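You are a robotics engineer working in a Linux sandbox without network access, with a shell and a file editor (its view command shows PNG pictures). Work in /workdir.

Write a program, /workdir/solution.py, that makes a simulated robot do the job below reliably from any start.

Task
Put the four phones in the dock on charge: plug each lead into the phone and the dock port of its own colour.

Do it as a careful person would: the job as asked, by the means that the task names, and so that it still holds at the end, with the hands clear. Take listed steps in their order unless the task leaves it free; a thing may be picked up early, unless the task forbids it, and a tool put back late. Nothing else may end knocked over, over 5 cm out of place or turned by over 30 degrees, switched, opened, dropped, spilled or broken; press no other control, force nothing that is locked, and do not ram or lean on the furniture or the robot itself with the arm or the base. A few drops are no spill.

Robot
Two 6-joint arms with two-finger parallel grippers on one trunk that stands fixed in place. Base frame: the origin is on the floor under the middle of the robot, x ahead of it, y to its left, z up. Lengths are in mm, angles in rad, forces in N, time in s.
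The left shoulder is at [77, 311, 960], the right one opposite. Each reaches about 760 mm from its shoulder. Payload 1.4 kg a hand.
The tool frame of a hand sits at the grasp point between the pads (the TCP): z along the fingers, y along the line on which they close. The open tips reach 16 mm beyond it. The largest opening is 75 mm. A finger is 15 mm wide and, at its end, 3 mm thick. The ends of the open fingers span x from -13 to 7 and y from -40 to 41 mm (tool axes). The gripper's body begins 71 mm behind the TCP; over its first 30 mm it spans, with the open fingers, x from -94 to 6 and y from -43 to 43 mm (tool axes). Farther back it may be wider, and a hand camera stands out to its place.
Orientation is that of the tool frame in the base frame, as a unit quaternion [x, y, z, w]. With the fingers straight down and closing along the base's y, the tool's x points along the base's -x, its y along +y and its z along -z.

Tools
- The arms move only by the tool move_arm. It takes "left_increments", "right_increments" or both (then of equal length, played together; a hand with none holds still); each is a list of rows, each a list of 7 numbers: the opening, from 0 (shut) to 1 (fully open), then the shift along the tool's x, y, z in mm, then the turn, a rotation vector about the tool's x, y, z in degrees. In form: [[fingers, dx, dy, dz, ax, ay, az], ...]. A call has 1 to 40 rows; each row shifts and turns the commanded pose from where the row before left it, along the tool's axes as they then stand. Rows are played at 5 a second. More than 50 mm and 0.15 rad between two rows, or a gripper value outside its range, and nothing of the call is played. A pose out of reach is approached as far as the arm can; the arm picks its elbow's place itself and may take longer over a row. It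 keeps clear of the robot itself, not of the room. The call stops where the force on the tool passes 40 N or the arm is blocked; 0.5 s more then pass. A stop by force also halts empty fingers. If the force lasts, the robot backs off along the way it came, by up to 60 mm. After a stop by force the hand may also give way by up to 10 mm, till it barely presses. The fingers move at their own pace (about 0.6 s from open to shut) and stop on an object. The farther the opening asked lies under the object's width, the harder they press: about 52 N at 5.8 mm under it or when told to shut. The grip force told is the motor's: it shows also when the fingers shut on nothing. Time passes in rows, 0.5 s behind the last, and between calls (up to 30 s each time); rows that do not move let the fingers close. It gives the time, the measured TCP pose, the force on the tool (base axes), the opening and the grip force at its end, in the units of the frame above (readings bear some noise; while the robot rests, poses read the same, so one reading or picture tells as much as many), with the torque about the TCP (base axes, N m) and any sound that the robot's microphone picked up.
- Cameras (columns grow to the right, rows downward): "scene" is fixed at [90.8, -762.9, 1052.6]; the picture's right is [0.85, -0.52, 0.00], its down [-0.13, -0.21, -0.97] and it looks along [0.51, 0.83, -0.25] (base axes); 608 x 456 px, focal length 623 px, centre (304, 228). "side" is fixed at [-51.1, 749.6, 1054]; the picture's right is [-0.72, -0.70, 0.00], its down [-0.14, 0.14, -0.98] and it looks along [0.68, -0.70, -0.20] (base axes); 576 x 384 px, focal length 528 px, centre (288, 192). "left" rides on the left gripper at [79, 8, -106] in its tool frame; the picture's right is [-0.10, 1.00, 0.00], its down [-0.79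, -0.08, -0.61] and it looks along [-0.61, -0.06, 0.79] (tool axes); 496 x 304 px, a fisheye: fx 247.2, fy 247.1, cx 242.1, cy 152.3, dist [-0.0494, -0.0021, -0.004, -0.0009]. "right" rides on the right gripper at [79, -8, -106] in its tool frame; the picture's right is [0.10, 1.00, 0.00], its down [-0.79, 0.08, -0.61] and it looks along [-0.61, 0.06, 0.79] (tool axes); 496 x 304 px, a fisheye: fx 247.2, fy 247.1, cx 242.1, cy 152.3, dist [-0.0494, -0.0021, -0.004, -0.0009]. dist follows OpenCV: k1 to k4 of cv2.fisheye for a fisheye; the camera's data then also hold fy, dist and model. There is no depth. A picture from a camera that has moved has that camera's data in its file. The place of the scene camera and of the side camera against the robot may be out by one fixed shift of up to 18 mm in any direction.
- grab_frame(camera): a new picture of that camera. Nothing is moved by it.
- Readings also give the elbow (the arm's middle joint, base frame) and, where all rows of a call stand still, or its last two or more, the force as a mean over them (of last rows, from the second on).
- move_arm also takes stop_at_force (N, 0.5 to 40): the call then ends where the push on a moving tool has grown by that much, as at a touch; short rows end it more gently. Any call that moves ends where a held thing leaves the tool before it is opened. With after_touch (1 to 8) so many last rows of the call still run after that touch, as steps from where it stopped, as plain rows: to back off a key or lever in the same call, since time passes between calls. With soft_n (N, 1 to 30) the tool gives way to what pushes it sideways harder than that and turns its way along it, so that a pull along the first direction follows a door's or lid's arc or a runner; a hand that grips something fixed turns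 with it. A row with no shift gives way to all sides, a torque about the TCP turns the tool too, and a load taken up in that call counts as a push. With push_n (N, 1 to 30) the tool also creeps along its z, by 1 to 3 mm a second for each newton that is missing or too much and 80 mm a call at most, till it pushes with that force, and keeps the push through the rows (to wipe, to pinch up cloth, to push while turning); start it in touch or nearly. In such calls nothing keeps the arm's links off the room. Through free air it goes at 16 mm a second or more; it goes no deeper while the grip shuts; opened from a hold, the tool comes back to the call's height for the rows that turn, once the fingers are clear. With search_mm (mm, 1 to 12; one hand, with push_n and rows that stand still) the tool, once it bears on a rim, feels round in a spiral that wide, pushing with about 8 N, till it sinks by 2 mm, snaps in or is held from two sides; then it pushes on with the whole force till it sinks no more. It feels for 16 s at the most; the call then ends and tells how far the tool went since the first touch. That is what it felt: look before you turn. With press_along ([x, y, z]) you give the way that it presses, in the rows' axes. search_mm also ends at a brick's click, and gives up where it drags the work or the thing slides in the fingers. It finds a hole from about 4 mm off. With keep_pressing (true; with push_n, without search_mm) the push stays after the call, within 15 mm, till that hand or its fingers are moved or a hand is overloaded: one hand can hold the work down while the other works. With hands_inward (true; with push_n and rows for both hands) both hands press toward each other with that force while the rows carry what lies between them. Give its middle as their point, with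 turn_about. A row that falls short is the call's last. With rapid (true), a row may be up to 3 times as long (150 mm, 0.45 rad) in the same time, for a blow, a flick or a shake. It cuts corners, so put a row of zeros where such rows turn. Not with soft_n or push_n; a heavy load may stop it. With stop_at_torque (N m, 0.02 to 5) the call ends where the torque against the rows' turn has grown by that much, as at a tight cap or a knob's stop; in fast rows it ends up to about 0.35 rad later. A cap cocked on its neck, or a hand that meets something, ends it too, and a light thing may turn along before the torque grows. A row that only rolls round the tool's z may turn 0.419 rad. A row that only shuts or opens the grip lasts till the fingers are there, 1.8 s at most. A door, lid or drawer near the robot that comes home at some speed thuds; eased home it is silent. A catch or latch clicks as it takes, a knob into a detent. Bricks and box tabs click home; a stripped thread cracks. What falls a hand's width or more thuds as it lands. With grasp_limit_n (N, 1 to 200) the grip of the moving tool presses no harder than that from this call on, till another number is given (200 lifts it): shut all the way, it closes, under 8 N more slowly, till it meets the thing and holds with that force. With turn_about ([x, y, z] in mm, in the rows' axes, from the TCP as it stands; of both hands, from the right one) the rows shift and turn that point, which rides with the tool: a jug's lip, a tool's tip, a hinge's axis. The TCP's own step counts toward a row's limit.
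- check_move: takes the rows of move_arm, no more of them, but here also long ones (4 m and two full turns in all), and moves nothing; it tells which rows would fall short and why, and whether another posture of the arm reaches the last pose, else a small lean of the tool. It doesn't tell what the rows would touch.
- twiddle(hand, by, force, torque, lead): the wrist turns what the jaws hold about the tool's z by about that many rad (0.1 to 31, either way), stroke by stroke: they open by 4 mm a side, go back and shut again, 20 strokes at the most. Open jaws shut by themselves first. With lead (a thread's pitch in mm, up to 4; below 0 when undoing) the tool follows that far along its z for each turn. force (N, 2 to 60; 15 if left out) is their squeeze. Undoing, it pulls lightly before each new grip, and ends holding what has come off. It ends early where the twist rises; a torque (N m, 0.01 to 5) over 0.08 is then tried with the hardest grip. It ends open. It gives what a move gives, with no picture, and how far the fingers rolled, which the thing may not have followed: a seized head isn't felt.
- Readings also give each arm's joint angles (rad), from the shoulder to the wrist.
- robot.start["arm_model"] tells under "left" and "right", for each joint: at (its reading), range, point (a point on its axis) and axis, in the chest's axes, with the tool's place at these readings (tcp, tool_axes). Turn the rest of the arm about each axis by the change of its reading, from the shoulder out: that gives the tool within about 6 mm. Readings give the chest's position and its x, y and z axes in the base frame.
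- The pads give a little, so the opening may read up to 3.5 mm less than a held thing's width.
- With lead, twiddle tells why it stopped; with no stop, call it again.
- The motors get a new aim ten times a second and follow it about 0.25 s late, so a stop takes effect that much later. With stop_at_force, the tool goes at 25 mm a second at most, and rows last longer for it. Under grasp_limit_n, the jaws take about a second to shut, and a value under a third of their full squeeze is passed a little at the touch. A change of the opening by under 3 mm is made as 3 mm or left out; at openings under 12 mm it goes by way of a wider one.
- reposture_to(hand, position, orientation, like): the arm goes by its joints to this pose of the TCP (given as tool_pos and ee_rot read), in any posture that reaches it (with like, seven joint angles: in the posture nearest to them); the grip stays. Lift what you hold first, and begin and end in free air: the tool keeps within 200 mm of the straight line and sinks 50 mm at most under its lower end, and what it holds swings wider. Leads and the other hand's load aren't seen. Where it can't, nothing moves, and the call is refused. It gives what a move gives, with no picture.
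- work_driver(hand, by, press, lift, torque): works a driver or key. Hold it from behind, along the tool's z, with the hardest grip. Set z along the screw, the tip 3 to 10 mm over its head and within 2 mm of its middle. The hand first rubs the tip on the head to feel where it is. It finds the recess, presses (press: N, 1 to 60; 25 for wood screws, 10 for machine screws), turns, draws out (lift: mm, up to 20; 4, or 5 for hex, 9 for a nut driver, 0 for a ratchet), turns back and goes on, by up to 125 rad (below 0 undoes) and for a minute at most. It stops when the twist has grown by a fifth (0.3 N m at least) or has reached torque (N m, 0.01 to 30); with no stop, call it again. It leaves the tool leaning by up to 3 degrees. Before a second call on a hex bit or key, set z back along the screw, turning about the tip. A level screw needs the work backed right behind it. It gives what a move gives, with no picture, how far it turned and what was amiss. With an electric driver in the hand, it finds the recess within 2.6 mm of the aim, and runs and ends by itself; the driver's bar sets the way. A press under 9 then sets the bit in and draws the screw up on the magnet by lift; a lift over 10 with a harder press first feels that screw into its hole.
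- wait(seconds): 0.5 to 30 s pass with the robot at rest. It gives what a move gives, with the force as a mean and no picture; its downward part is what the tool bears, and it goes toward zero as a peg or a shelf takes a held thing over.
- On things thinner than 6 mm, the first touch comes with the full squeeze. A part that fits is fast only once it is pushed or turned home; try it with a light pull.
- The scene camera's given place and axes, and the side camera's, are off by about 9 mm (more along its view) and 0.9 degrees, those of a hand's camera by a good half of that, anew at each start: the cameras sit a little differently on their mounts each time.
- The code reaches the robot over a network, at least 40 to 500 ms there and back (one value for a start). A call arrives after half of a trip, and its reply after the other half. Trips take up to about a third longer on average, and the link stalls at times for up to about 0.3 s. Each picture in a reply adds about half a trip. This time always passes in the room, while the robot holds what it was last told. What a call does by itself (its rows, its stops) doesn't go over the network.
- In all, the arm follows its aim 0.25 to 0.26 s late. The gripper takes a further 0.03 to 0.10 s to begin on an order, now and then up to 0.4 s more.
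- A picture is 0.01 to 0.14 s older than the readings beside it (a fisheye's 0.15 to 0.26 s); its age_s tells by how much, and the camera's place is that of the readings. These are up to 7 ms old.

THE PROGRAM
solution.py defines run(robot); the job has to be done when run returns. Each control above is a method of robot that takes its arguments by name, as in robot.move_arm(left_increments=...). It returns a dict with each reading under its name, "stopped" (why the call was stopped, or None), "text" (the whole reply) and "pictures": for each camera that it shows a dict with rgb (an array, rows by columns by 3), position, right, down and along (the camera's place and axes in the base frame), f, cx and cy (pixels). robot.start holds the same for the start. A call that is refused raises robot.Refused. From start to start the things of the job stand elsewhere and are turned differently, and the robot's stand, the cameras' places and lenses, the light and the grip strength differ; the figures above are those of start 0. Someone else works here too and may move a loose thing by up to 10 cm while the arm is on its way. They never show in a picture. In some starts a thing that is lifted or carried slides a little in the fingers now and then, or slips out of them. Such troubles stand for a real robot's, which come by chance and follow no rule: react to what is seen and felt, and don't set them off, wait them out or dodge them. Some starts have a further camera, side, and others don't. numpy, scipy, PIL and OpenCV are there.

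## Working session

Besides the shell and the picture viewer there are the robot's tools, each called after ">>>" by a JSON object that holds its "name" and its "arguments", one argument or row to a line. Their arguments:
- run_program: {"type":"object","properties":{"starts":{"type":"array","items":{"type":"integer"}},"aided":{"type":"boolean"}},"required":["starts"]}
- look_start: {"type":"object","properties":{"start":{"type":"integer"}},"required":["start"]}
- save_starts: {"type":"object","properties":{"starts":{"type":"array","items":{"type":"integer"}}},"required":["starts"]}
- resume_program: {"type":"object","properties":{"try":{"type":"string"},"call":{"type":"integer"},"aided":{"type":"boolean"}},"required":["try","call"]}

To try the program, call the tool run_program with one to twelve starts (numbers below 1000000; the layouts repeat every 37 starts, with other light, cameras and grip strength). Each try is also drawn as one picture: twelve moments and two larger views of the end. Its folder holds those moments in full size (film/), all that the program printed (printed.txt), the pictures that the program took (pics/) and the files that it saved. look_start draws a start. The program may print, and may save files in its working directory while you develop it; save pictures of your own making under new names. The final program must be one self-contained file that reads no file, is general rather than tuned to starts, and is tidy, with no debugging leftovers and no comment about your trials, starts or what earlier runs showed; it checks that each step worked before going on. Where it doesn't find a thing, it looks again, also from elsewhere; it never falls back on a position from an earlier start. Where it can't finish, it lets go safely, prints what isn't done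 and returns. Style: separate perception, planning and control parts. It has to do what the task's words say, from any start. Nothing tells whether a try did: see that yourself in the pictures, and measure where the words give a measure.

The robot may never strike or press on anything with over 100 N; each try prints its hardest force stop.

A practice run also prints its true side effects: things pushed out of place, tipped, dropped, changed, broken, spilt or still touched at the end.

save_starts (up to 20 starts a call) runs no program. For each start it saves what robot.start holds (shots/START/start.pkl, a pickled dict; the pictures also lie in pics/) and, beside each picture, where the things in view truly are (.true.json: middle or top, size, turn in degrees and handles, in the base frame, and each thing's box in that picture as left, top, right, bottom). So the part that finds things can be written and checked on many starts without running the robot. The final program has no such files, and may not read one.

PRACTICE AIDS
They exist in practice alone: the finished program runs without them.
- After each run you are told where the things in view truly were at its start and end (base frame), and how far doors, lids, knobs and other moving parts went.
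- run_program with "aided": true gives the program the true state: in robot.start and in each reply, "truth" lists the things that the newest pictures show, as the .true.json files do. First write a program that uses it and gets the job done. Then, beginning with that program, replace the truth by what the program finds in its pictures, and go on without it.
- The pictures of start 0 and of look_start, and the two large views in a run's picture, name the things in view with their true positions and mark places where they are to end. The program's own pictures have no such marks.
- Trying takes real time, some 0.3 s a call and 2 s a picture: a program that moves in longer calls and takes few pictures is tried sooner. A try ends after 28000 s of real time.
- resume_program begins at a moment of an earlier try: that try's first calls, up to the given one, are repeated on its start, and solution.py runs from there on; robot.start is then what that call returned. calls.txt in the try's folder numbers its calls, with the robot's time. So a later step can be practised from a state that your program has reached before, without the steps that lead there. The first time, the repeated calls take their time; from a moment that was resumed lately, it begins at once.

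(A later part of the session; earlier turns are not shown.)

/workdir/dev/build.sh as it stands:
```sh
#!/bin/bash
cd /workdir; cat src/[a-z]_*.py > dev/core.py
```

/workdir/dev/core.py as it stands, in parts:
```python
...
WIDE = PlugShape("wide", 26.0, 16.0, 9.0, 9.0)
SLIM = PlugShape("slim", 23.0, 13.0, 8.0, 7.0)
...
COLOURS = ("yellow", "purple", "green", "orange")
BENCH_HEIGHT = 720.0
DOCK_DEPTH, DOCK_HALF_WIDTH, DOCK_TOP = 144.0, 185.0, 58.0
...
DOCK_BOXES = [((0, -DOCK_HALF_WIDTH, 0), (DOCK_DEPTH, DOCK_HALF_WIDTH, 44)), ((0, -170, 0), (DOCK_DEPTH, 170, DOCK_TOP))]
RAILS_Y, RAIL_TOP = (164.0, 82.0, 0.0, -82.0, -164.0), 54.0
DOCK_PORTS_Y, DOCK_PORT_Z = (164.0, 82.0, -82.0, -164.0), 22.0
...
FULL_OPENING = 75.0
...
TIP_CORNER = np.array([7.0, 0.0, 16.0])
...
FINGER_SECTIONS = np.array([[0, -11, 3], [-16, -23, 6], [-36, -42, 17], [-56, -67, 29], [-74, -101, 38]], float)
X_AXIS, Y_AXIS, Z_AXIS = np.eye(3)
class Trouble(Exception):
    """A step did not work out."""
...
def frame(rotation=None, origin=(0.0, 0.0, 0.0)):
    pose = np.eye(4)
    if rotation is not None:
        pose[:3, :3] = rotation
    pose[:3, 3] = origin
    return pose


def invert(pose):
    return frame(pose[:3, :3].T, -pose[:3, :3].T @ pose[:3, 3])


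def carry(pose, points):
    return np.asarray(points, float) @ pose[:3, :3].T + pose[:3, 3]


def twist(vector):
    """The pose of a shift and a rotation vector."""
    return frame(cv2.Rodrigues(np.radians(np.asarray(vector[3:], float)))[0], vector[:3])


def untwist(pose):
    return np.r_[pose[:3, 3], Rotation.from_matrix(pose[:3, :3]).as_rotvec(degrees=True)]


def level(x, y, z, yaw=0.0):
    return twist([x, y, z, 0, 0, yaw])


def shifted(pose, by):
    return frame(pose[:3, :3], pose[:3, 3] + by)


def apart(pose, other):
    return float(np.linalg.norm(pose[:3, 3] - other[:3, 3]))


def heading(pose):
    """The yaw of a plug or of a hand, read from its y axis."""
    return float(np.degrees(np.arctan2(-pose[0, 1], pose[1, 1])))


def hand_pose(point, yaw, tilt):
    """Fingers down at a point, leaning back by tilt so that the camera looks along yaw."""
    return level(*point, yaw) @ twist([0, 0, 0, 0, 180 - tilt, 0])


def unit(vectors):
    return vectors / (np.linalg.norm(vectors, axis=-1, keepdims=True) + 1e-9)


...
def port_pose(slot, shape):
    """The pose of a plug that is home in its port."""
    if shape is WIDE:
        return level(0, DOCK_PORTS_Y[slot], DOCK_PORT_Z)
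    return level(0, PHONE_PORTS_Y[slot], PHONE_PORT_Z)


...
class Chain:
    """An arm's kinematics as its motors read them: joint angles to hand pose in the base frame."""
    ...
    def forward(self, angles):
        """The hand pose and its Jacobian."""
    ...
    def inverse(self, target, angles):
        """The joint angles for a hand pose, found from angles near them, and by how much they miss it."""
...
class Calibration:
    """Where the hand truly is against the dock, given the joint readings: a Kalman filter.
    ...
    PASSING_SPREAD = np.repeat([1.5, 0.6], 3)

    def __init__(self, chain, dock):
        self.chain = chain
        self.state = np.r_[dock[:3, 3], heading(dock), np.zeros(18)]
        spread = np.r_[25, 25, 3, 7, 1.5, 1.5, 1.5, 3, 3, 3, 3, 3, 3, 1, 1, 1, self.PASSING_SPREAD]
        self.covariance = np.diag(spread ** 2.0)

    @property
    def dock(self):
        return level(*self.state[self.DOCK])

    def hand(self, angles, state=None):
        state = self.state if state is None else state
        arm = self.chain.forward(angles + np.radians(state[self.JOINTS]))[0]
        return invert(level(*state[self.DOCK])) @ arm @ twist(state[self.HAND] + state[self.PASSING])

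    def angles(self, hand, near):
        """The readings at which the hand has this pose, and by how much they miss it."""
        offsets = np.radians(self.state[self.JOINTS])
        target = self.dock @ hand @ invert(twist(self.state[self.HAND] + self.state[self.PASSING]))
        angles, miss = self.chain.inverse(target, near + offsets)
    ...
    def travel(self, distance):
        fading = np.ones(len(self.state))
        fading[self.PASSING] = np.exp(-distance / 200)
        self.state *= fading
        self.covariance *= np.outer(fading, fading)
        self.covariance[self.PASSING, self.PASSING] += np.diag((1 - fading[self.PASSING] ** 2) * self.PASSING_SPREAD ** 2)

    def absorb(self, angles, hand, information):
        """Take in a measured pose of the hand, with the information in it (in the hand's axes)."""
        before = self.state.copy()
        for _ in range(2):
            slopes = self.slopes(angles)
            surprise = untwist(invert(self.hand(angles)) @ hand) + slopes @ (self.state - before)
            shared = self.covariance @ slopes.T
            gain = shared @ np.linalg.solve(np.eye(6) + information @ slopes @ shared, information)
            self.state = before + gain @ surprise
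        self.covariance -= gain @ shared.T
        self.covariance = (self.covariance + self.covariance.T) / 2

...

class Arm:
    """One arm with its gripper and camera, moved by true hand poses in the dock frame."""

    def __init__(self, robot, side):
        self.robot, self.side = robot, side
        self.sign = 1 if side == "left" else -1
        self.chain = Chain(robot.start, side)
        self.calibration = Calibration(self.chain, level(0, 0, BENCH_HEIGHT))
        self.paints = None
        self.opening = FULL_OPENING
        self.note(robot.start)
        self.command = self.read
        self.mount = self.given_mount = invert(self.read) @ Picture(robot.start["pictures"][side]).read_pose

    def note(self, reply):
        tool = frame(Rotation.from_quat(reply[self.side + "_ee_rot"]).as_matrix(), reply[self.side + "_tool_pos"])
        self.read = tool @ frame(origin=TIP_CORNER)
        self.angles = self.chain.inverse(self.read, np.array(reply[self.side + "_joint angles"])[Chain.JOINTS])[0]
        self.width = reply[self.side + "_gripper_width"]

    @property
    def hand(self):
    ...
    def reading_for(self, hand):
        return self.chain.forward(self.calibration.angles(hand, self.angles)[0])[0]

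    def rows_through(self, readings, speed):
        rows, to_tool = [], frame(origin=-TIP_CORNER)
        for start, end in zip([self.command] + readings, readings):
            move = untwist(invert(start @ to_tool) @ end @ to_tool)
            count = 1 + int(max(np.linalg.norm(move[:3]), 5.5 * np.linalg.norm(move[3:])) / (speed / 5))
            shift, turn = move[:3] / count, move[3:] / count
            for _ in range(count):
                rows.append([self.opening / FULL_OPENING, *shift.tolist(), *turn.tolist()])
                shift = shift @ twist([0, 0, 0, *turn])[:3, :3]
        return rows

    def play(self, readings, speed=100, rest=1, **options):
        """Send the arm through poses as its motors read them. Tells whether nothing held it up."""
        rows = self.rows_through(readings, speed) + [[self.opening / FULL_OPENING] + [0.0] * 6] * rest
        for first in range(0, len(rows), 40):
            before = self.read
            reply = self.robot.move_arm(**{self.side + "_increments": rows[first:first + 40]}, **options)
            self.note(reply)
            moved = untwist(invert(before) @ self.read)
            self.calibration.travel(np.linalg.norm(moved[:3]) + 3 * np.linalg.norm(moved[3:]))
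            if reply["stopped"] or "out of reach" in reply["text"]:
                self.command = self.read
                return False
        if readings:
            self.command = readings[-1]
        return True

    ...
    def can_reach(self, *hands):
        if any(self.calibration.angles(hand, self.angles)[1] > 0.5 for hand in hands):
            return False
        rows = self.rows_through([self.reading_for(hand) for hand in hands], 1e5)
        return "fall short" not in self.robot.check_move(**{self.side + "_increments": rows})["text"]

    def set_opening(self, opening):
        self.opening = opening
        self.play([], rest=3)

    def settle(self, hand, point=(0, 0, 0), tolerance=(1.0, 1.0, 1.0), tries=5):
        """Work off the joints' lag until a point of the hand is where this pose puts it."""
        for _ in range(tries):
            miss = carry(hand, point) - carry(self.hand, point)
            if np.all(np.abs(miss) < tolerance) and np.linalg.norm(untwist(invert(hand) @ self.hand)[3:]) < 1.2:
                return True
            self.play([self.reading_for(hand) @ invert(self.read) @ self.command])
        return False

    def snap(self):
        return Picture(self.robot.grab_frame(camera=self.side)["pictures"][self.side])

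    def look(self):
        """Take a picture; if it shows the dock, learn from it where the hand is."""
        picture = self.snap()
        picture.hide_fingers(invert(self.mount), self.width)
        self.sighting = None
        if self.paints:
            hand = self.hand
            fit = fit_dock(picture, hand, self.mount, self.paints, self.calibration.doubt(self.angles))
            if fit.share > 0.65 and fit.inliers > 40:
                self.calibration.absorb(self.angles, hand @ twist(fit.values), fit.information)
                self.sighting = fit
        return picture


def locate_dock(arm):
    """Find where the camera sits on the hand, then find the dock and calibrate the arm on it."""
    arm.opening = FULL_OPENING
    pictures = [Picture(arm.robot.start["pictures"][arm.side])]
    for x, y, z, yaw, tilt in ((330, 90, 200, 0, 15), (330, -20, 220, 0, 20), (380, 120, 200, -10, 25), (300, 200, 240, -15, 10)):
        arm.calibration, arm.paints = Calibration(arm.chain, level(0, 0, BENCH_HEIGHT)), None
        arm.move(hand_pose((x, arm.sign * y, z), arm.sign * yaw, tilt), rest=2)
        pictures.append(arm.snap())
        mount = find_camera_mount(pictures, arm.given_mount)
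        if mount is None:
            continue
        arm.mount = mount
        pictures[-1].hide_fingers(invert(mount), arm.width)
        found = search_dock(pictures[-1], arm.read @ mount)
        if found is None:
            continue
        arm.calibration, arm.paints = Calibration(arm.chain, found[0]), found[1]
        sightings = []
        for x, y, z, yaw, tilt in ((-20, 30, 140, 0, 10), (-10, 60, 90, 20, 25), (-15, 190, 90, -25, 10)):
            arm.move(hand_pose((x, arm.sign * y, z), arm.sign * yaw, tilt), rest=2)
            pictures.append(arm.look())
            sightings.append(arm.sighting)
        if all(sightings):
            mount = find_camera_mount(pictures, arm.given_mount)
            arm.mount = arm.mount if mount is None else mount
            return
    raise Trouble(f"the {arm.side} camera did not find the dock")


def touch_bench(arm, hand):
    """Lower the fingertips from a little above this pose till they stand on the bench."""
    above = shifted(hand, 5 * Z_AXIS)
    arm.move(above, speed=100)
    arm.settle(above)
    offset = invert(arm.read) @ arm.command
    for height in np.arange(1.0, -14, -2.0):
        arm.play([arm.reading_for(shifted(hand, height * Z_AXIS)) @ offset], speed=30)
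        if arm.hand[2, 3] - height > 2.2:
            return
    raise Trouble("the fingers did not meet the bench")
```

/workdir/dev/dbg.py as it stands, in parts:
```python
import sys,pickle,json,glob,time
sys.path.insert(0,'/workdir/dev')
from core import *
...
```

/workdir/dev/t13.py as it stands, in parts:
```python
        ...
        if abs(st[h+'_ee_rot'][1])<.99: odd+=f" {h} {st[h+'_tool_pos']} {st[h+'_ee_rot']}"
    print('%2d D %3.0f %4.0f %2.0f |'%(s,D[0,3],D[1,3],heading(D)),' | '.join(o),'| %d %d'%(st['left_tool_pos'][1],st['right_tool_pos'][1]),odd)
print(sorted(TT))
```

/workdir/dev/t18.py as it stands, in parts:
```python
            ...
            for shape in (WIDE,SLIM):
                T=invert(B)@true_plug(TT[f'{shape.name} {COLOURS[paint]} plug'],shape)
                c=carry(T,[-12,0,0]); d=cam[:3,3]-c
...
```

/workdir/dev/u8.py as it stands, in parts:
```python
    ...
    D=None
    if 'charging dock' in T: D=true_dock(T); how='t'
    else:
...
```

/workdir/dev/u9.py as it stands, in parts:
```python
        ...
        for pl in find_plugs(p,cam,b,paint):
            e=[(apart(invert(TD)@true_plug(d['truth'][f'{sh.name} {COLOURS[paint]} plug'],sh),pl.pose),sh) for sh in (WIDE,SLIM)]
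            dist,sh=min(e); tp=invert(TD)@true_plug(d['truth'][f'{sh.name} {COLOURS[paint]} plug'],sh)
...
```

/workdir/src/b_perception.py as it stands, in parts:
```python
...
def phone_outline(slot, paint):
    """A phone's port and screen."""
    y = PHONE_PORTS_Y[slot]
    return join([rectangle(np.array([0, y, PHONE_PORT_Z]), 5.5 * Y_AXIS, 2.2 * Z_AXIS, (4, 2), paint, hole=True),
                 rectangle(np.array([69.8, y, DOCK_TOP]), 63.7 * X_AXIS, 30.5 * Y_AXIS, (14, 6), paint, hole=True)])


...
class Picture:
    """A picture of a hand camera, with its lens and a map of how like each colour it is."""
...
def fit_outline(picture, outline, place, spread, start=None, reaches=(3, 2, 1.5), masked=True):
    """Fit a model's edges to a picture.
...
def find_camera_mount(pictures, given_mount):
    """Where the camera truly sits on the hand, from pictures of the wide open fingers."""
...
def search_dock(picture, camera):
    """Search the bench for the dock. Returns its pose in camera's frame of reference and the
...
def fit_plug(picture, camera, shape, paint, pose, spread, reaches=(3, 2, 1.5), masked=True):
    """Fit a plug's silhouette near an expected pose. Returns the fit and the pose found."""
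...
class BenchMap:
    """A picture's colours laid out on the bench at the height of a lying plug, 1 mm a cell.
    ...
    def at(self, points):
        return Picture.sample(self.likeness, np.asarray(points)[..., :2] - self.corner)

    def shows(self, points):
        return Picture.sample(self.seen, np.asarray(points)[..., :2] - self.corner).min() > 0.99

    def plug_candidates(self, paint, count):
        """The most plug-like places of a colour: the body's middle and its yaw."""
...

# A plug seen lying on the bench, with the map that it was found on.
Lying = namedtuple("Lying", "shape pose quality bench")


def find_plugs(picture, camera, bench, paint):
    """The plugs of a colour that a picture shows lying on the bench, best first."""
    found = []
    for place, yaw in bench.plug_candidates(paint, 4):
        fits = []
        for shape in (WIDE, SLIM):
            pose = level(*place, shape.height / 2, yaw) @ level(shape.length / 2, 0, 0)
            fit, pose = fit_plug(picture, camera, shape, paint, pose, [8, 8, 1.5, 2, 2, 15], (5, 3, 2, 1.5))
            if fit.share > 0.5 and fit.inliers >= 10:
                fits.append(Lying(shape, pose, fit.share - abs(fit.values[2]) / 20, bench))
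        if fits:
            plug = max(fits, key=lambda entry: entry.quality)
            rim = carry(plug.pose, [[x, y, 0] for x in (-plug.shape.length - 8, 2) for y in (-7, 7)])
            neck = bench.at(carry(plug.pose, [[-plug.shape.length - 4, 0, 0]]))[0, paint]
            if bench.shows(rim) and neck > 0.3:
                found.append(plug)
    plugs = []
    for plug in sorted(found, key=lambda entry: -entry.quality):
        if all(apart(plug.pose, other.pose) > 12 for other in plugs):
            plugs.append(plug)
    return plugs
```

```bash
cd /workdir; python - <<'E'
b=open('src/b_perception.py').read()
b=b[:b.index('# A plug seen lying on the bench')]
b+='''# A plug seen lying on the bench, with the map that it was found on.
Lying = namedtuple("Lying", "shape pose quality bench")


def find_plugs(picture, camera, bench, paint):
    """The plugs of one lead that a picture shows lying on the bench, by shape."""
    found = []
    for index, (place, yaw) in enumerate(bench.plug_candidates(paint, 4)):
        for shape in (WIDE, SLIM):
            pose = level(*place, shape.height / 2, yaw) @ level(shape.length / 2, 0, 0)
            fit, pose = fit_plug(picture, camera, shape, paint, pose, [8, 8, 1.5, 2, 2, 15], (5, 3, 2, 1.5))
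            rim = carry(pose, [[x, y, 0] for x in (-shape.length - 8, 2) for y in (-7, 7)])
            neck = bench.at(carry(pose, [[-shape.length - 4, 0, 0]]))[0, paint]
            if fit.share > 0.5 and fit.inliers >= 10 and bench.shows(rim) and neck > 0.3:
                found.append(Lying(shape, pose, fit.share - abs(fit.values[2]) / 20, bench))
    readings = [(plug,) for plug in found] + [
        pair for pair in itertools.combinations(found, 2)
        if pair[0].shape is not pair[1].shape and apart(pair[0].pose, pair[1].pose) > 12]
    best = max(readings, key=lambda plugs: sum(plug.quality - 0.45 for plug in plugs), default=())
    return {plug.shape: plug for plug in best}


def find_held_plug(picture, mount, shape, paint, held, free=False):
    """Refit the pose of a plug between the pads (in the hand frame); None if it is not there.

    With free, it may have slid or tipped a good deal.
    """
    fit, pose = fit_plug(picture, mount, shape, paint, held, [1.5, 0.3, 0.5, 0.3, 2, 0.7], masked=False)
    if fit.share < 0.62 or free:
        others = [fit_plug(picture, mount, shape, paint, held @ twist([x, 0, z, 0, pitch, 0]), [2, 0.3, 2, 0.3, 6, 0.7],
                           (4, 3, 2, 1.5), masked=False)
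                  for x, z, pitch in itertools.product((-3, 0, 3), (-3, 0), (-12, 0, 12))]
        other = max(others, key=lambda entry: entry[0].share)
        if other[0].share > fit.share + 0.12:
            fit, pose = other
    return pose if fit.share > 0.45 else None


def find_phone(picture, camera, slot, paint):
    """How far a phone lies from its usual place in the dock, or None."""
    def place(values):
        return invert(camera) @ level(values[0], values[1], 0)

    fits = [fit_outline(picture, phone_outline(slot, paint), place, [8, 1.5], (x, 0)) for x in (0, -4, -8, -12)]
    fit = max(fits, key=lambda entry: entry.inliers - 0.2 * abs(entry.values[0]))
    return np.r_[fit.values, 0] if fit.share > 0.6 and fit.inliers > 10 else None


def find_seated_plug(picture, camera, shape, paint, port):
    """How far a plug stands out of its port, or None if it is not in the port."""
    fits = [fit_plug(picture, camera, shape, paint, port @ level(-out, 0, 0), [4, 0.4, 0.3, 0.4, 1, 0.7])
            for out in (0, shape.tip / 2, shape.tip)]
    fit, pose = max(fits, key=lambda entry: entry[0].inliers)
    return port[0, 3] - pose[0, 3] if fit.share > 0.45 and fit.inliers >= 10 else None


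'''
open('src/b_perception.py','w').write(b)

c=open('src/c_model.py').read()
c=c.replace('spread = np.r_[25, 25, 3, 7, 1.5, 1.5, 1.5, 3, 3, 3, 3, 3, 3, 1, 1, 1, self.PASSING_SPREAD]','spread = np.r_[30, 30, 10, 8, 1.5, 1.5, 1.5, 4, 4, 4, 3, 3, 3, 1, 1, 1, self.PASSING_SPREAD]')
c=c.replace('''    def absorb(self''','''    def loosen(self, play):
        """Allow for the hand to have given way by about this much, unseen by the motors."""
        self.covariance[self.PASSING, self.PASSING] += np.diag(np.repeat([play, play / 3], 3) ** 2)

    def absorb(self''')
open('src/c_model.py','w').write(c.rstrip('\n')+'\n\n\n')
E
cat > src/d_planning.py <<'E'
# ======================================================================================
# Planning
# ======================================================================================

TRAVEL_HEIGHT = 105.0
HOVER_HEIGHT = 28.0
DRAG_HEIGHT = 22.0
CORD_OPENING = 18.0
# The fingers must lean back far enough to clear the dock's front when the plug is home.
GRIP_TILTS = {WIDE: (30, 26, 23), SLIM: (30, 24, 18, 12)}

# A way to take a lying plug: the hand's pose on the bench and its opening.
Grip = namedtuple("Grip", "plug hand opening tilt")


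def at_height(pose, height):
    return shifted(pose, (0, 0, height - pose[2, 3]))


def route(start, end):
    """Hand poses that lead up, across and down from one pose to another."""
    if np.linalg.norm(start[:2, 3] - end[:2, 3]) < 30:
        return [end]
    return [at_height(pose, TRAVEL_HEIGHT) for pose in (start, end) if pose[2, 3] < TRAVEL_HEIGHT - 5] + [end]


def plug_box(port, shape):
    """The room that a plugged plug and its cord's neck take."""
    half = np.array([0, shape.width, shape.height]) / 2
    return port[:3, 3] - half - (shape.length + 10) * X_AXIS, port[:3, 3] + half


def hand_hull(opening):
    """Points on the outside of the fingers and of the camera, in the hand frame."""
    points = [(72, 0, -122) + 26 * unit(np.array(way, float)) for way in itertools.product((-1, 0, 1), repeat=3)]
    for depth in np.arange(0, 75, 3.0):
        far, thick = (np.interp(depth, -FINGER_SECTIONS[:, 0], FINGER_SECTIONS[:, k]) for k in (1, 2))
        points += [(share * far, side * (opening / 2 + out * thick), -depth) for side in (1, -1)
                   for share, out in ((0, 0), (0, 0.5), (0, 1), (0.25, 1), (0.5, 1), (0.75, 0.5), (1, 0), (0.5, 0))]
    return np.array(points)


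def clearance(points, boxes):
    """The least distance of points from boxes and from the room under them."""
    gaps = [np.maximum(0, np.maximum(np.r_[low[:2], -np.inf] - points, points - high)) for low, high in boxes]
    return float(np.linalg.norm(gaps, axis=-1).min())


def crowding(bench, paint, site, width, opening):
    """How much other cord lies where the fingers come down and close on a thing of this width."""
    zone = np.array([[x, side * y, 0] for x in range(-3, 13, 2) for y in np.arange(width / 2, opening / 2 + 4) for side in (1, -1)])
    shown = bench.at(carry(site, zone))
    shown[np.abs(zone[:, 1]) < width / 2 + 5, paint] = 0
    return float(shown.sum(axis=1).mean())


def grip_site(pose, shape):
    """Where the fingertips' corner takes a plug: low, just ahead of its rear."""
    return level(*carry(pose, [4 - shape.length, 0, -shape.height / 2]), heading(pose))


def hand_at(site, tilt):
    return hand_pose(site[:3, 3], heading(site), tilt)


def holding(shape, tilt):
    """The pose of a plug in a hand that took it as planned."""
    return invert(hand_at(grip_site(np.eye(4), shape), tilt))


def before_port(port, shape, gap, rise=0.0):
    """The pose of a plug whose tip is this far from its port."""
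    return shifted(port, (-shape.tip - gap, 0, rise))


def plan_grip(arm, plug, paint, port, boxes, fussy):
    """A grip on a lying plug that clears the boxes and serves to plug it in, or None."""
    site = at_height(grip_site(plug.pose, plug.shape), 0)
    for tilt in GRIP_TILTS[plug.shape]:
        hand = hand_at(site, tilt)
        for opening in plug.shape.width + np.array([14.0, 9.0]):
            if clearance(carry(hand, hand_hull(opening)), boxes) < 2.5:
                continue
            if fussy and crowding(plug.bench, paint, site, plug.shape.width, opening) > 0.03:
                continue
            at_port = before_port(port, plug.shape, 5) @ invert(holding(plug.shape, tilt))
            if arm.can_reach(*route(arm.hand, hand), *route(hand, at_port)):
                return Grip(plug, hand, opening, tilt)
            break
    return None


def survey_poses(sign, port_y, tethered):
    """Hand poses from which to look for a lead, the likeliest first."""
    front = [(-20, port_y + sign * 30, 140, -15), (-20, sign * 240, 140, -15), (-70, port_y - sign * 40, 170, -15)]
    side = [(35, sign * 280, 150, 0), (110, sign * 235, 150, 10), (110, sign * 340, 150, 10), (0, sign * 400, 170, -10),
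            (190, sign * 190, 150, 20), (190, sign * 300, 170, 20), (110, sign * 440, 170, 10)]
    return [hand_pose((x, y, z), 0, tilt) for x, y, z, tilt in (front + side if tethered else side[:3] + front[:2] + side[3:])]


def drag_way(pose, goal, sign):
    """Poses of a plug, low over the bench, from where it lay around the dock's corner to a goal."""
    way = [at_height(pose, DRAG_HEIGHT)]
    lane = sign * (DOCK_HALF_WIDTH + 65)
    x, y = pose[:2, 3]
    if x > -5:
        y = sign * max(sign * y, sign * lane)
        way += [level(min(x, max(x - 30, DOCK_DEPTH + 40)), y, DRAG_HEIGHT), level(goal[0, 3], lane, DRAG_HEIGHT)]
    return way + [at_height(goal, DRAG_HEIGHT)]


def hold_poses(arm, port_y):
    """Hand poses that press a rail of the dock down without being in the other hand's way."""
    poses = []
    for y in sorted((y for y in RAILS_Y if arm.sign * (y - port_y) > 120), key=lambda y: abs(abs(y - port_y) - 170)):
        towards = np.array([70, y]) - arm.shoulder[:2]
        yaw = np.degrees(np.arctan2(towards[1], towards[0]))
        poses += [hand_pose((x, y, RAIL_TOP), turn, tilt) for x, turn, tilt in ((70, 0, 10), (70, yaw, 22), (50, yaw, 35))]
    return poses


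E
python - <<'E'
e=open('/workdir/src/e_control.py').read()
e=e[:e.index('def locate_dock')]
old=e[e.index('    def rows_through'):e.index('    def set_opening')]
new='''    def rows_through(self, readings, speed=None):
        """Rows that ease from pose to pose; without a speed, one long row for each."""
        rows, to_tool, angles = [], frame(origin=-TIP_CORNER), self.angles
        for start, end in zip([self.command] + readings, readings):
            move = untwist(invert(start @ to_tool) @ end @ to_tool)
            before, angles = angles, self.chain.inverse(end, angles)[0]
            length = max(np.linalg.norm(move[:3]), 6 * np.linalg.norm(move[3:]), 300 * np.abs(angles - before).max())
            count = 1 + int(8 * length / speed) if speed else 1
            shift = move[:3]
            for share in np.diff(-np.cos(np.linspace(0, np.pi, count + 1)) / 2):
                rows.append([self.opening / FULL_OPENING, *(share * shift).tolist(), *(share * move[3:]).tolist()])
                shift = shift @ twist([0, 0, 0, *share * move[3:]])[:3, :3]
        return rows

    def play(self, readings, speed=60, rest=2):
        """Send the arm through poses as its motors read them, then let it come to rest."""
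        rows = self.rows_through(readings, speed) + [[self.opening / FULL_OPENING] + [0.0] * 6] * rest
        for first in range(0, len(rows), 40):
            before = self.read
            reply = self.robot.move_arm(**{self.side + "_increments": rows[first:first + 40]})
            self.note(reply)
            moved = untwist(invert(before) @ self.read)
            self.calibration.travel(np.linalg.norm(moved[:3]) + 3 * np.linalg.norm(moved[3:]))
            if reply["stopped"] or "out of reach" in reply["text"]:
                self.command = self.read
                raise Trouble(f"the {self.side} arm was held up")
        if readings:
            self.command = readings[-1]

    def move(self, *hands, speed=100):
        self.play([self.reading_for(hand) for hand in hands], speed, rest=4)

    def fly(self, hand):
        self.move(*route(self.hand, hand), speed=230)

    def spans(self, hand):
        """Whether the joints get to a pose with the elbow still bent."""
        angles, miss = self.calibration.angles(hand, self.angles)
        return miss < 0.5 and angles[2] > 0.3

    def can_reach(self, *hands):
        """Whether the arm gets through these poses without meeting the robot itself."""
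        if not all(self.spans(hand) for hand in hands):
            return False
        rows = self.rows_through([self.reading_for(hand) for hand in hands])
        return "fall short" not in self.robot.check_move(**{self.side + "_increments": rows})["text"]

    def fly_near(self, hand):
        """Go to a high pose, or as near to it as the arm gets with ease."""
        easy = self.shoulder + (330, -self.sign * 40, 0)
        for share in np.arange(0, 1, 0.08):
            nearer = shifted(hand, share * (easy - hand[:3, 3]) * (1, 1, 0))
            if self.spans(shifted(nearer, (20, 0, 0))) and self.can_reach(*route(self.hand, nearer)):
                return self.fly(nearer)
        raise Trouble(f"the {self.side} arm has no way to go")

    def press(self, hand, more, point=(0, 0, 0), gain=1.0):
        """Add to the force at a point of the hand, and steer towards a pose.

        The joints are springs, so each one's aim is moved on by its share of the load.
        """
        force = self.calibration.dock[:3, :3] @ more
        load = self.chain.forward(self.angles)[1].T @ np.r_[force, np.cross(self.read[:3, :3] @ point, force)]
        aim = self.chain.inverse(self.command, self.angles)[0] + load / Chain.STIFFNESS
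        aim += gain * (self.calibration.angles(hand, self.angles)[0] - self.angles)
        self.play([self.chain.forward(aim)[0]])

'''
e=e.replace(old,new)
e=e.replace('''    @property
    def camera(self):''','''    @property
    def shoulder(self):
        return carry(invert(self.calibration.dock), self.chain.points[0])

    @property
    def camera(self):''')
e=e.replace('''        self.width = reply[self.side + "_gripper_width"]
''','''        self.width = reply[self.side + "_gripper_width"]
        self.force = np.array(reply[self.side + "_force"])
''')
e=e.replace('''            self.play([self.reading_for(hand) @ invert(self.read) @ self.command])
        return False
''','''            self.play([self.reading_for(hand) @ invert(self.read) @ self.command], rest=1)
        return False
''')
e=e.replace('''    def look(self):
        """Take a picture; if it shows the dock, learn from it where the hand is."""
''','''    def look(self, play=0.5):
        """Take a picture; if it shows the dock, learn from it where the hand is."""
        self.calibration.loosen(play)
''')
e=e.replace('''        self.paints = None
        self.opening''','''        self.paints = self.sighting = None
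        self.opening''')
e+='''def locate_dock(arm):
    """Find the dock and where the camera sits on the hand, and calibrate the arm on both."""
    arm.opening = FULL_OPENING
    pictures = []
    for x, y, z, yaw, tilt in ((330, 90, 200, 0, 15), (330, -20, 220, 0, 20), (380, 120, 200, -10, 25), (300, 200, 240, -15, 10)):
        arm.calibration, arm.paints = Calibration(arm.chain, level(0, 0, BENCH_HEIGHT)), None
        arm.fly_near(hand_pose((x, arm.sign * y, z), arm.sign * yaw, tilt))
        found = search_dock(arm.look(), arm.read @ arm.mount)
        if found is None:
            continue
        arm.calibration = Calibration(arm.chain, found[0])
        mount = None
        while mount is None and len(pictures) < 6:
            arm.fly_near(hand_pose((20 - 15 * len(pictures), arm.sign * (300 + 20 * len(pictures)), 130), 0, 0))
            pictures.append(arm.snap())
            mount = find_camera_mount(pictures, arm.given_mount)
        if mount is None:
            break
        arm.mount, arm.paints = mount, found[1]
        sightings = 0
        for x, y, z, yaw, tilt in ((-30, 100, 150, 0, 5), (-20, 30, 130, 0, 15), (-10, 60, 105, 20, 25), (-15, 190, 105, -25, 10)):
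            arm.fly_near(hand_pose((x, arm.sign * y, z), arm.sign * yaw, tilt))
            arm.look()
            sightings += arm.sighting is not None
        if sightings >= 3 and arm.sighting:
            return
        pictures = pictures[-1:]
    raise Trouble(f"the {arm.side} camera did not find the dock")


def park(arm):
    arm.fly_near(hand_pose((20, arm.sign * 300, 150), 0, 5))


def touch_bench(arm, hand):
    """Lower the fingertips from a little above this pose till they stand on the bench."""
    above = shifted(hand, 6 * Z_AXIS)
    arm.move(above, speed=60)
    arm.settle(above)
    lag = invert(arm.read) @ arm.command
    for height in np.arange(2.0, -15, -2.0):
        before = arm.hand[2, 3]
        arm.play([arm.reading_for(shifted(hand, height * Z_AXIS)) @ lag], rest=1)
        if arm.hand[2, 3] - height > 2.6 and before - arm.hand[2, 3] < 1.2:
            return
    raise Trouble("the fingers did not meet the bench")


def pick_up(arm, grip, paint):
    """Take a lying plug from just above it. Returns its pose in the hand."""
    shape, pose, hand = grip.plug.shape, grip.plug.pose, grip.hand
    for _ in range(3):
        touch_bench(arm, hand)
        picture = arm.look()
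        pose = at_height(pose, arm.hand[2, 3] + shape.height / 2)
        fit, pose = fit_plug(picture, arm.camera, shape, paint, pose, [4, 4, 0.3, 1, 1, 4], (5, 3, 2, 1.5))
        if fit.share < 0.45:
            raise Trouble("the plug is not between the fingers")
        hand = hand_at(at_height(grip_site(pose, shape), 0), grip.tilt)
        miss = carry(invert(grip_site(pose, shape)), arm.hand[:3, 3])
        if abs(miss[0]) < 2 and abs(miss[1]) < 3:
            break
        arm.move(at_height(arm.hand, 6), speed=60)
    flat = invert(arm.hand) @ level(*arm.hand[:3, 3], heading(arm.hand))
    arm.set_opening(0)
    if abs(arm.width - (shape.width - 1.2)) > 1.8:
        raise Trouble(f"the grip closed to {arm.width:.1f} mm on the {shape.name} plug")
    return flat @ level(shape.length - 4 - miss[0], 0, shape.height / 2)


def watch_held_plug(arm, shape, paint, held, free=False, play=0.5):
    """Look at the dock and at the plug in the hand. Returns the picture and the plug's pose there."""
    if arm.width < shape.width - 4:
        raise Trouble("the plug slipped out of the fingers")
    picture = arm.look(play)
    held = find_held_plug(picture, arm.mount, shape, paint, held, free)
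    if held is None:
        raise Trouble("the plug does not show between the fingers")
    return picture, held


def hold_dock(arm, port_y):
    """Press the dock down with shut fingers, so that it stays put while a plug is pushed in."""
    hand = next((pose for pose in hold_poses(arm, port_y) if arm.can_reach(*route(arm.hand, pose))), None)
    if hand is None:
        raise Trouble("the other hand cannot reach the dock to hold it")
    arm.opening = 0
    above = shifted(hand, 16 * Z_AXIS)
    arm.fly(above)
    arm.look()
    arm.settle(above, tolerance=(3, 1, 3))
    arm.play([arm.reading_for(hand) @ invert(arm.read) @ arm.command], speed=40)
    for _ in range(2):
        arm.press(arm.hand, -HOLD_FORCE / 2 * Z_AXIS, gain=0)
    if arm.force[2] < HOLD_FORCE / 3:
        raise Trouble("the holding hand does not bear on the dock")
    return above


def line_up(arm, shape, paint, held, aim):
    """Bring the tip of the held plug just before a place on the dock's front."""
    for _ in range(6):
        tip = carry(held, shape.tip * X_AXIS)
        goal = before_port(aim, shape, 2.0) @ invert(held)
        arm.settle(goal, tip, (1.0, 0.4, 0.4), tries=3)
        held = watch_held_plug(arm, shape, paint, held)[1]
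        miss = untwist(invert(aim) @ arm.hand @ held @ level(shape.tip + 2.0, 0, 0))
        if arm.sighting is None:
            raise Trouble("the dock is not where it was")
        if np.all(np.abs(miss) < (1.5, 0.6, 0.7, 1.5, 1.5, 1.5)):
            break
    return held


def push_in(arm, shape, paint, held, aim):
    """Push a lined-up plug in with growing force, then take the force off. Returns how deep it went."""
    def tip_in_port():
        return carry(invert(aim) @ arm.hand @ held, shape.tip * X_AXIS)

    unloaded, start, force = arm.command, tip_in_port()[0], 0.0
    for wanted in PUSH_FORCES:
        tip = tip_in_port()
        place = tip if tip[0] > 1.5 else (max(tip[0], -0.5), 0, 0)
        arm.press(aim @ level(*place) @ level(-shape.tip, 0, 0) @ invert(held), (wanted - force) * X_AXIS,
                  carry(held, shape.tip * X_AXIS))
        force = wanted
        seen = watch_held_plug(arm, shape, paint, held, play=1.5)[1]
        depth = carry(invert(aim) @ arm.hand @ seen, shape.tip * X_AXIS)[0]
        if arm.sighting is None or (force >= 13 and depth < 1.5) or (force >= 22 and depth > shape.tip - 1.5):
            break
    arm.play([shifted(unloaded, arm.calibration.dock[:3, :3] @ X_AXIS * (min(depth, shape.tip) - start))], speed=40)
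    return depth


def insert(arm, shape, paint, held, port):
    """Plug the held plug in, trying again a little aside where it meets the rim."""
    for y, z in AIM_OFFSETS:
        aim = shifted(port, (0, y, z))
        held = line_up(arm, shape, paint, held, aim)
        if push_in(arm, shape, paint, held, aim) > shape.tip - 2.0:
            return
        arm.move(before_port(aim, shape, 4.0) @ invert(held), speed=40)
        held = watch_held_plug(arm, shape, paint, held, free=True, play=2.0)[1]
    raise Trouble("the plug would not go in")


'''
e=e.replace('''class Arm:''','''HOLD_FORCE = 26.0
PUSH_FORCES = (4, 9, 14, 18, 22, 26, 30)
AIM_OFFSETS = ((0, 0.4), (0, 2.0), (0, -1.4), (1.5, 0.4), (-1.5, 0.4))


class Arm:''')
open('/workdir/src/e_control.py','w').write(e)
E
cat > src/f_job.py <<'E'
# ======================================================================================
# The job
# ======================================================================================

class Job:
    """Each arm plugs in the leads on its side while the other holds the dock."""

    def __init__(self, robot):
        self.left, self.right = Arm(robot, "left"), Arm(robot, "right")
        self.plugged = set()

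    def arms_for(self, slot):
        return (self.left, self.right) if DOCK_PORTS_Y[slot] > 0 else (self.right, self.left)

    def boxes(self):
        return DOCK_BOXES + [plug_box(port_pose(slot, shape), shape) for slot, shape in self.plugged]

    def get_ready(self):
        self.right.fly_near(hand_pose((330, -400, 230), 0, 10))
        for arm in (self.left, self.right):
            locate_dock(arm)
            park(arm)

    def look_for_lead(self, arm, slot, known, middle, radius):
        """Bring what is known of a lead's lying plugs up to date from a new picture."""
        picture = arm.look()
        bench = BenchMap(picture, arm.camera, self.boxes(), middle, radius)
        seen = find_plugs(picture, arm.camera, bench, arm.paints[slot])
        for shape, plug in list(known.items()):
            if any(apart(plug.pose, other.pose) < 12 for other in seen.values()) or apart(plug.pose, frame(origin=middle)) < 1:
                del known[shape]
        known.update(seen)

    def best_grip(self, arm, slot, known, fussy):
        for shape in (WIDE, SLIM):
            if shape in known and (slot, shape) not in self.plugged:
                grip = plan_grip(arm, known[shape], arm.paints[slot], port_pose(slot, shape), self.boxes(), fussy)
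                if grip:
                    return grip
        return None

    def approach_plug(self, arm, slot, fussy):
        """Find a loose plug of a lead and hover over it. Returns the grip, or None, and the plugs seen."""
        loose = {shape for shape in (WIDE, SLIM) if (slot, shape) not in self.plugged}
        known = {}
        for pose in survey_poses(arm.sign, DOCK_PORTS_Y[slot], len(loose) == 1):
            arm.opening = FULL_OPENING
            arm.fly_near(pose)
            self.look_for_lead(arm, slot, known, arm.camera[:3, 3] + 100 * X_AXIS, 220)
            for _ in range(4):
                grip = self.best_grip(arm, slot, known, fussy)
                if grip is None:
                    break
                if apart(arm.hand, shifted(grip.hand, HOVER_HEIGHT * Z_AXIS)) < 12 and arm.opening < grip.opening + 1:
                    return grip, known
                arm.opening = grip.opening
                arm.fly(shifted(grip.hand, HOVER_HEIGHT * Z_AXIS))
                self.look_for_lead(arm, slot, known, grip.plug.pose[:3, 3], 70)
            if loose <= set(known):
                break
        return None, known

    def bring_to_port(self, arm, slot, shape, held):
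        """Drag the held plug before its port. Returns its pose in the hand and the port's."""
        paint, port = arm.paints[slot], port_pose(slot, shape)
        for gap in (14, 9, 5):
            over = before_port(port, shape, gap, HOVER_HEIGHT)
            way = [pose @ invert(held) for pose in drag_way(arm.hand @ held, over, arm.sign) + [over]]
            if arm.can_reach(*way):
                break
        else:
            raise Trouble("there is no way to the port")
        arm.move(*way)
        picture, held = watch_held_plug(arm, shape, paint, held, free=True)
        if arm.sighting is None:
            raise Trouble("the dock is not where it was")
        if shape is SLIM:
            moved = find_phone(picture, arm.camera, slot, paint)
            port = port if moved is None else shifted(port, moved)
        arm.move(before_port(port, shape, 5) @ invert(held), speed=60)
        return held, port

    def plug_in(self, slot, shape, held):
        arm, helper = self.arms_for(slot)
        held, port = self.bring_to_port(arm, slot, shape, held)
        above = hold_dock(helper, port[1, 3])
        insert(arm, shape, arm.paints[slot], held, port)
        arm.set_opening(shape.width + 12)
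        helper.move(above, speed=60)
        park(helper)
        arm.move(at_height(arm.hand, port[2, 3] + HOVER_HEIGHT), speed=60)
        out = find_seated_plug(arm.look(2.0), arm.camera, shape, arm.paints[slot], port)
        self.plugged.add((slot, shape))

    def connect(self, slot):
        arm, _ = self.arms_for(slot)
        for attempt in range(2):
            grip, known = self.approach_plug(arm, slot, True)
            if grip is None:
                raise Trouble("no grip")
            self.plug_in(slot, grip.plug.shape, pick_up(arm, grip, arm.paints[slot]))


def run(robot):
    job = Job(robot)
    job.get_ready()
    for slot in (1, 0, 2, 3):
        job.connect(slot)
E
bash dev/build.sh
cat > dev/harness.py <<'E'
"""dev only: wraps the robot and the program's steps to log them"""
import sys,pickle,time,traceback,functools
sys.path.insert(0,'/workdir/dev')
import core
from core import *
np.set_printoptions(precision=1,suppress=True,linewidth=220)
OUT=[None]; SPY=[None]; KEEP=[True]
def P(*a):
    if OUT[0] is None: OUT[0]=open('out.txt','w')
    print(*a,file=OUT[0],flush=True)
class Spy:
    def __init__(s,robot):
        s.robot=robot; s.start=robot.start; s.Refused=robot.Refused; s.n=0; s.T={}; s.last=robot.start; s.upd(robot.start); s.t0=time.time(); s.pics=0; SPY[0]=s
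    def upd(s,r):
        for t in r.get('truth',[]): s.T[t['name']]=t
    def __getattr__(s,name):
        f=getattr(s.robot,name)
        def g(**k):
            r=f(**k); s.n+=1; s.upd(r)
            if 'left_tool_pos' in r: s.last=r
            if r.get('stopped') or 'out of reach' in r['text'] and name=='move_arm': P('   !!',s.n,r.get('stopped'),[l for l in r['text'].split('\n') if 'reach' in l])
            if name=='check_move' and 'fall short' in r['text']: P('      check',s.n,r['text'][:160].replace('\n',' '))
            if name=='move_arm':
                for l in r['text'].split('\n'):
                    if 'sound' in l or 'heard' in l: P('      ',s.n,l[:120])
            return r
        return g
    def show(s,name):
        t=s.T.get(name); d=s.T.get('charging dock')
        if not t or not d: return None
        D=level(*d['centre'][:2],720,d['yaw']+90)@level(-72,0,0)
        return carry(invert(D),t['centre']).round(0),round((t.get('yaw',0)-d['yaw']+180)%360-180),t.get('tilt')
def dump(name,obj):
    pickle.dump(obj,open(name+'.pkl','wb'))
def keep(arm,picture,tag,**more):
    dump('%03d_%s'%(arm.robot.n,tag),dict(data=picture.data,hand=arm.hand,mount=arm.mount,width=arm.width,read=arm.read,angles=arm.angles,truth=dict(arm.robot.T),dock=arm.calibration.dock,**more))
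_init=Picture.__init__
def init(self,data): _init(self,data); self.data=data
Picture.__init__=init
def pose6(T): return np.r_[T[:3,3],Rotation.from_matrix(T[:3,:3]).as_euler('ZYX',degrees=True)]
def hand6(H): return np.r_[H[:3,3],Rotation.from_matrix(H[:3,:3]@np.diag([-1,1,-1])).as_euler('ZYX',degrees=True)]
def freeze(name,job,**more):
    arms=[job.left,job.right]; r=arms[0].robot
    for a in arms: a.robot=None
    pl=job.plugged
    dump(name,dict(job=job,n=r.n,**more))
    for a in arms: a.robot=r
    P('frozen',name,'at call',r.n)
def thaw(path,spy):
    d=pickle.load(open(path,'rb')); j=d['job']
    for a in (j.left,j.right): a.robot=spy
    j.plugged={(s,WIDE if sh==WIDE else SLIM) for s,sh in j.plugged}
    spy.n=d['n']; return d
def wrap(owner,name,after=None,before=None):
    if not hasattr(owner,name): return
    f=getattr(owner,name)
    @functools.wraps(f)
    def g(*a,**k):
        if before: before(*a,**k)
        try: r=f(*a,**k)
        except Trouble as e:
            if not getattr(e,'told',0): P(SPY[0].n,'TROUBLE in',name,e); e.told=1
            raise
        if after: after(r,*a,**k)
        return r
    setattr(owner,name,g)
N=lambda:SPY[0].n
def lead_truth(paint): return {sh.name:SPY[0].show(f'{sh.name} {COLOURS[paint]} plug') for sh in (WIDE,SLIM)}
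CTX={}
def instrument():
    look=Arm.look
    def look2(a,*x,**k):
        H=a.hand; p=look(a,*x,**k); CTX['jump']=untwist(invert(H)@a.hand)
        if KEEP[0]: keep(a,p,a.side,sighted=a.sighting is not None)
        CTX['sight']=a.sighting and (a.sighting.inliers,round(float(a.sighting.share),2))
        if np.abs(CTX['jump']).max()>4 or a.sighting is None: P('     look',N(),a.side,hand6(a.hand).round(0),CTX['jump'],CTX['sight'])
        return p
    Arm.look=look2
    fp=core.fit_plug
    def fp2(*a,**k):
        r=fp(*a,**k); CTX.setdefault('fits',[]).append(r); return r
    core.fit_plug=fp2
    def clear(*a,**k): CTX['fits']=[]
    def shares(): s=[round(float(f.share),2) for f,_ in CTX['fits']]; return s if len(s)<5 else (s[0],max(s))
    wrap(core,'locate_dock',lambda r,a:P(N(),'located',a.side,a.calibration.state[:10],untwist(invert(a.given_mount)@a.mount)[:3]))
    wrap(core,'find_plugs',lambda r,p,c,b,paint:P('  ',N(),'plugs',COLOURS[paint],[(s.name,pose6(l.pose)[:4].round(0),round(float(l.quality),2)) for s,l in r.items()]))
    wrap(core,'plan_grip',lambda r,a,pl,*x:P('  ',N(),'grip',pl.shape.name,r and (r.tilt,r.opening)))
    wrap(core,'touch_bench',lambda r,a,h:P('  ',N(),'touch',hand6(a.hand),'aim',hand6(h)[:2],a.force))
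    wrap(core,'pick_up',lambda r,a,g,paint:P(N(),'picked',g.plug.shape.name,'w',a.width,untwist(invert(holding(g.plug.shape,g.tilt))@r),shares()),clear)
    def watched(r,a,shape,paint,held,*x,**k):
        tip=pose6(invert(port_pose(a.paints.index(paint),shape))@a.hand@r[1]@level(shape.tip,0,0))
        P('    ',N(),'tip',tip,'moved',untwist(invert(held)@r[1])[[0,2,4]],shares(),CTX['sight'],'F',a.force,*([SPY[0].show(f'{shape.name} {COLOURS[paint]} plug')] if SPY[0].T else []))
    wrap(core,'watch_held_plug',watched,clear)
    wrap(core,'hold_dock',lambda r,a,y:P(N(),'hold',hand6(r).round(0),hand6(a.hand),a.force))
    wrap(core,'line_up',lambda r,*a:P('  ',N(),'lined up'))
    wrap(core,'push_in',lambda r,*a:P('  ',N(),'pushed',r))
    wrap(core,'insert')
    wrap(core,'find_phone',lambda r,*a:P('  ',N(),'phone',r))
    wrap(core,'find_seated_plug',lambda r,p,c,shape,paint,port:P(N(),'seated',shape.name,COLOURS[paint],r,shares(),*([lead_truth(paint)] if SPY[0].T else [])),clear)
    wrap(Job,'bring_to_port'); wrap(Job,'approach_plug'); wrap(Job,'get_ready')
    wrap(Job,'connect',None,lambda j,slot,*a:(P('== connect',slot,'t',round(time.time()-SPY[0].t0)),freeze('job%03d'%N(),j)))
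E
cat > solution.py <<'E'
import sys; sys.path.insert(0,'/workdir/dev')
from harness import *
def run(robot):
    robot=Spy(robot); instrument()
    try: core.run(robot)
    except Exception: P(traceback.format_exc())
    P('time',time.time()-robot.t0)
E
python -c "import sys; sys.path.insert(0,'dev'); import harness"
```

```text
(no output)
```

>>> {"name": "run_program", "arguments": {
  "starts": [10],
  "aided": true
}}

```text
start 10: the program ran to its end; ended at 294 s after 219 calls; force stops 0; side effects: ch dock is still touched; ch yellow lead a is still touched; ch purple is still touched; picture: runs/017_start10/film.png
truly, at the start (base frame, mm): yellow lead middle [439.0, 392.0, 722.0]; wide yellow plug middle [527.0, 392.0, 724.0], turned -104.0 degrees; slim yellow plug middle [517.0, 351.0, 724.0], turned -104.0 degrees; purple lead middle [445.0, 279.0, 722.0]; wide purple plug middle [531.0, 293.0, 724.0], turned -94.0 degrees; slim purple plug middle [529.0, 251.0, 724.0], turned -94.0 degrees; green lead middle [424.0, -238.0, 722.0]; wide green plug middle [509.0, -215.0, 724.0], turned -88.0 degrees; slim green plug middle [511.0, -257.0, 724.0], turned -88.0 degrees; orange lead middle [457.0, -323.0, 722.0]; wide orange plug middle [542.0, -300.0, 724.0], turned -89.0 degrees; slim orange plug middle [543.0, -342.0, 724.0], turned -89.0 degrees; orange phone middle [501.0, -126.0, 771.0], turned -88.0 degrees; green phone middle [498.0, -44.0, 771.0], turned -88.0 degrees; purple phone middle [496.0, 38.0, 771.0], turned -88.0 degrees; charging dock middle [500.0, -3.0, 748.0], turned -88.0 degrees
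truly, at the end (base frame, mm): yellow lead middle [318.0, 155.0, 729.0]; wide yellow plug middle [398.0, 160.0, 748.0], turned -88.0 degrees; slim yellow plug middle [365.0, 226.0, 724.0], turned -29.0 degrees; purple lead middle [341.0, 5.0, 750.0]; wide purple plug middle [411.0, 34.0, 730.0], turned -83.0 degrees; slim purple plug middle [415.0, 37.0, 771.0], turned -88.0 degrees; green lead middle [424.0, -238.0, 722.0]; wide green plug middle [509.0, -215.0, 724.0], turned -88.0 degrees; slim green plug middle [511.0, -257.0, 724.0], turned -88.0 degrees; orange lead middle [457.0, -323.0, 722.0]; wide orange plug middle [542.0, -300.0, 724.0], turned -89.0 degrees; slim orange plug middle [543.0, -342.0, 724.0], turned -89.0 degrees; green phone middle [499.0, -44.0, 771.0], turned -89.0 degrees; charging dock middle [502.0, -3.0, 748.0], turned -89.0 degrees; purple phone middle [497.0, 39.0, 771.0], turned -89.0 degrees; yellow phone middle [494.0, 120.0, 771.0], turned -88.0 degrees
truly, parts that move: curing lamp key slides from 0 (shut) to 2 (open) mm: -0 at the start, -0 to -0 on the way, -0 at the end
```

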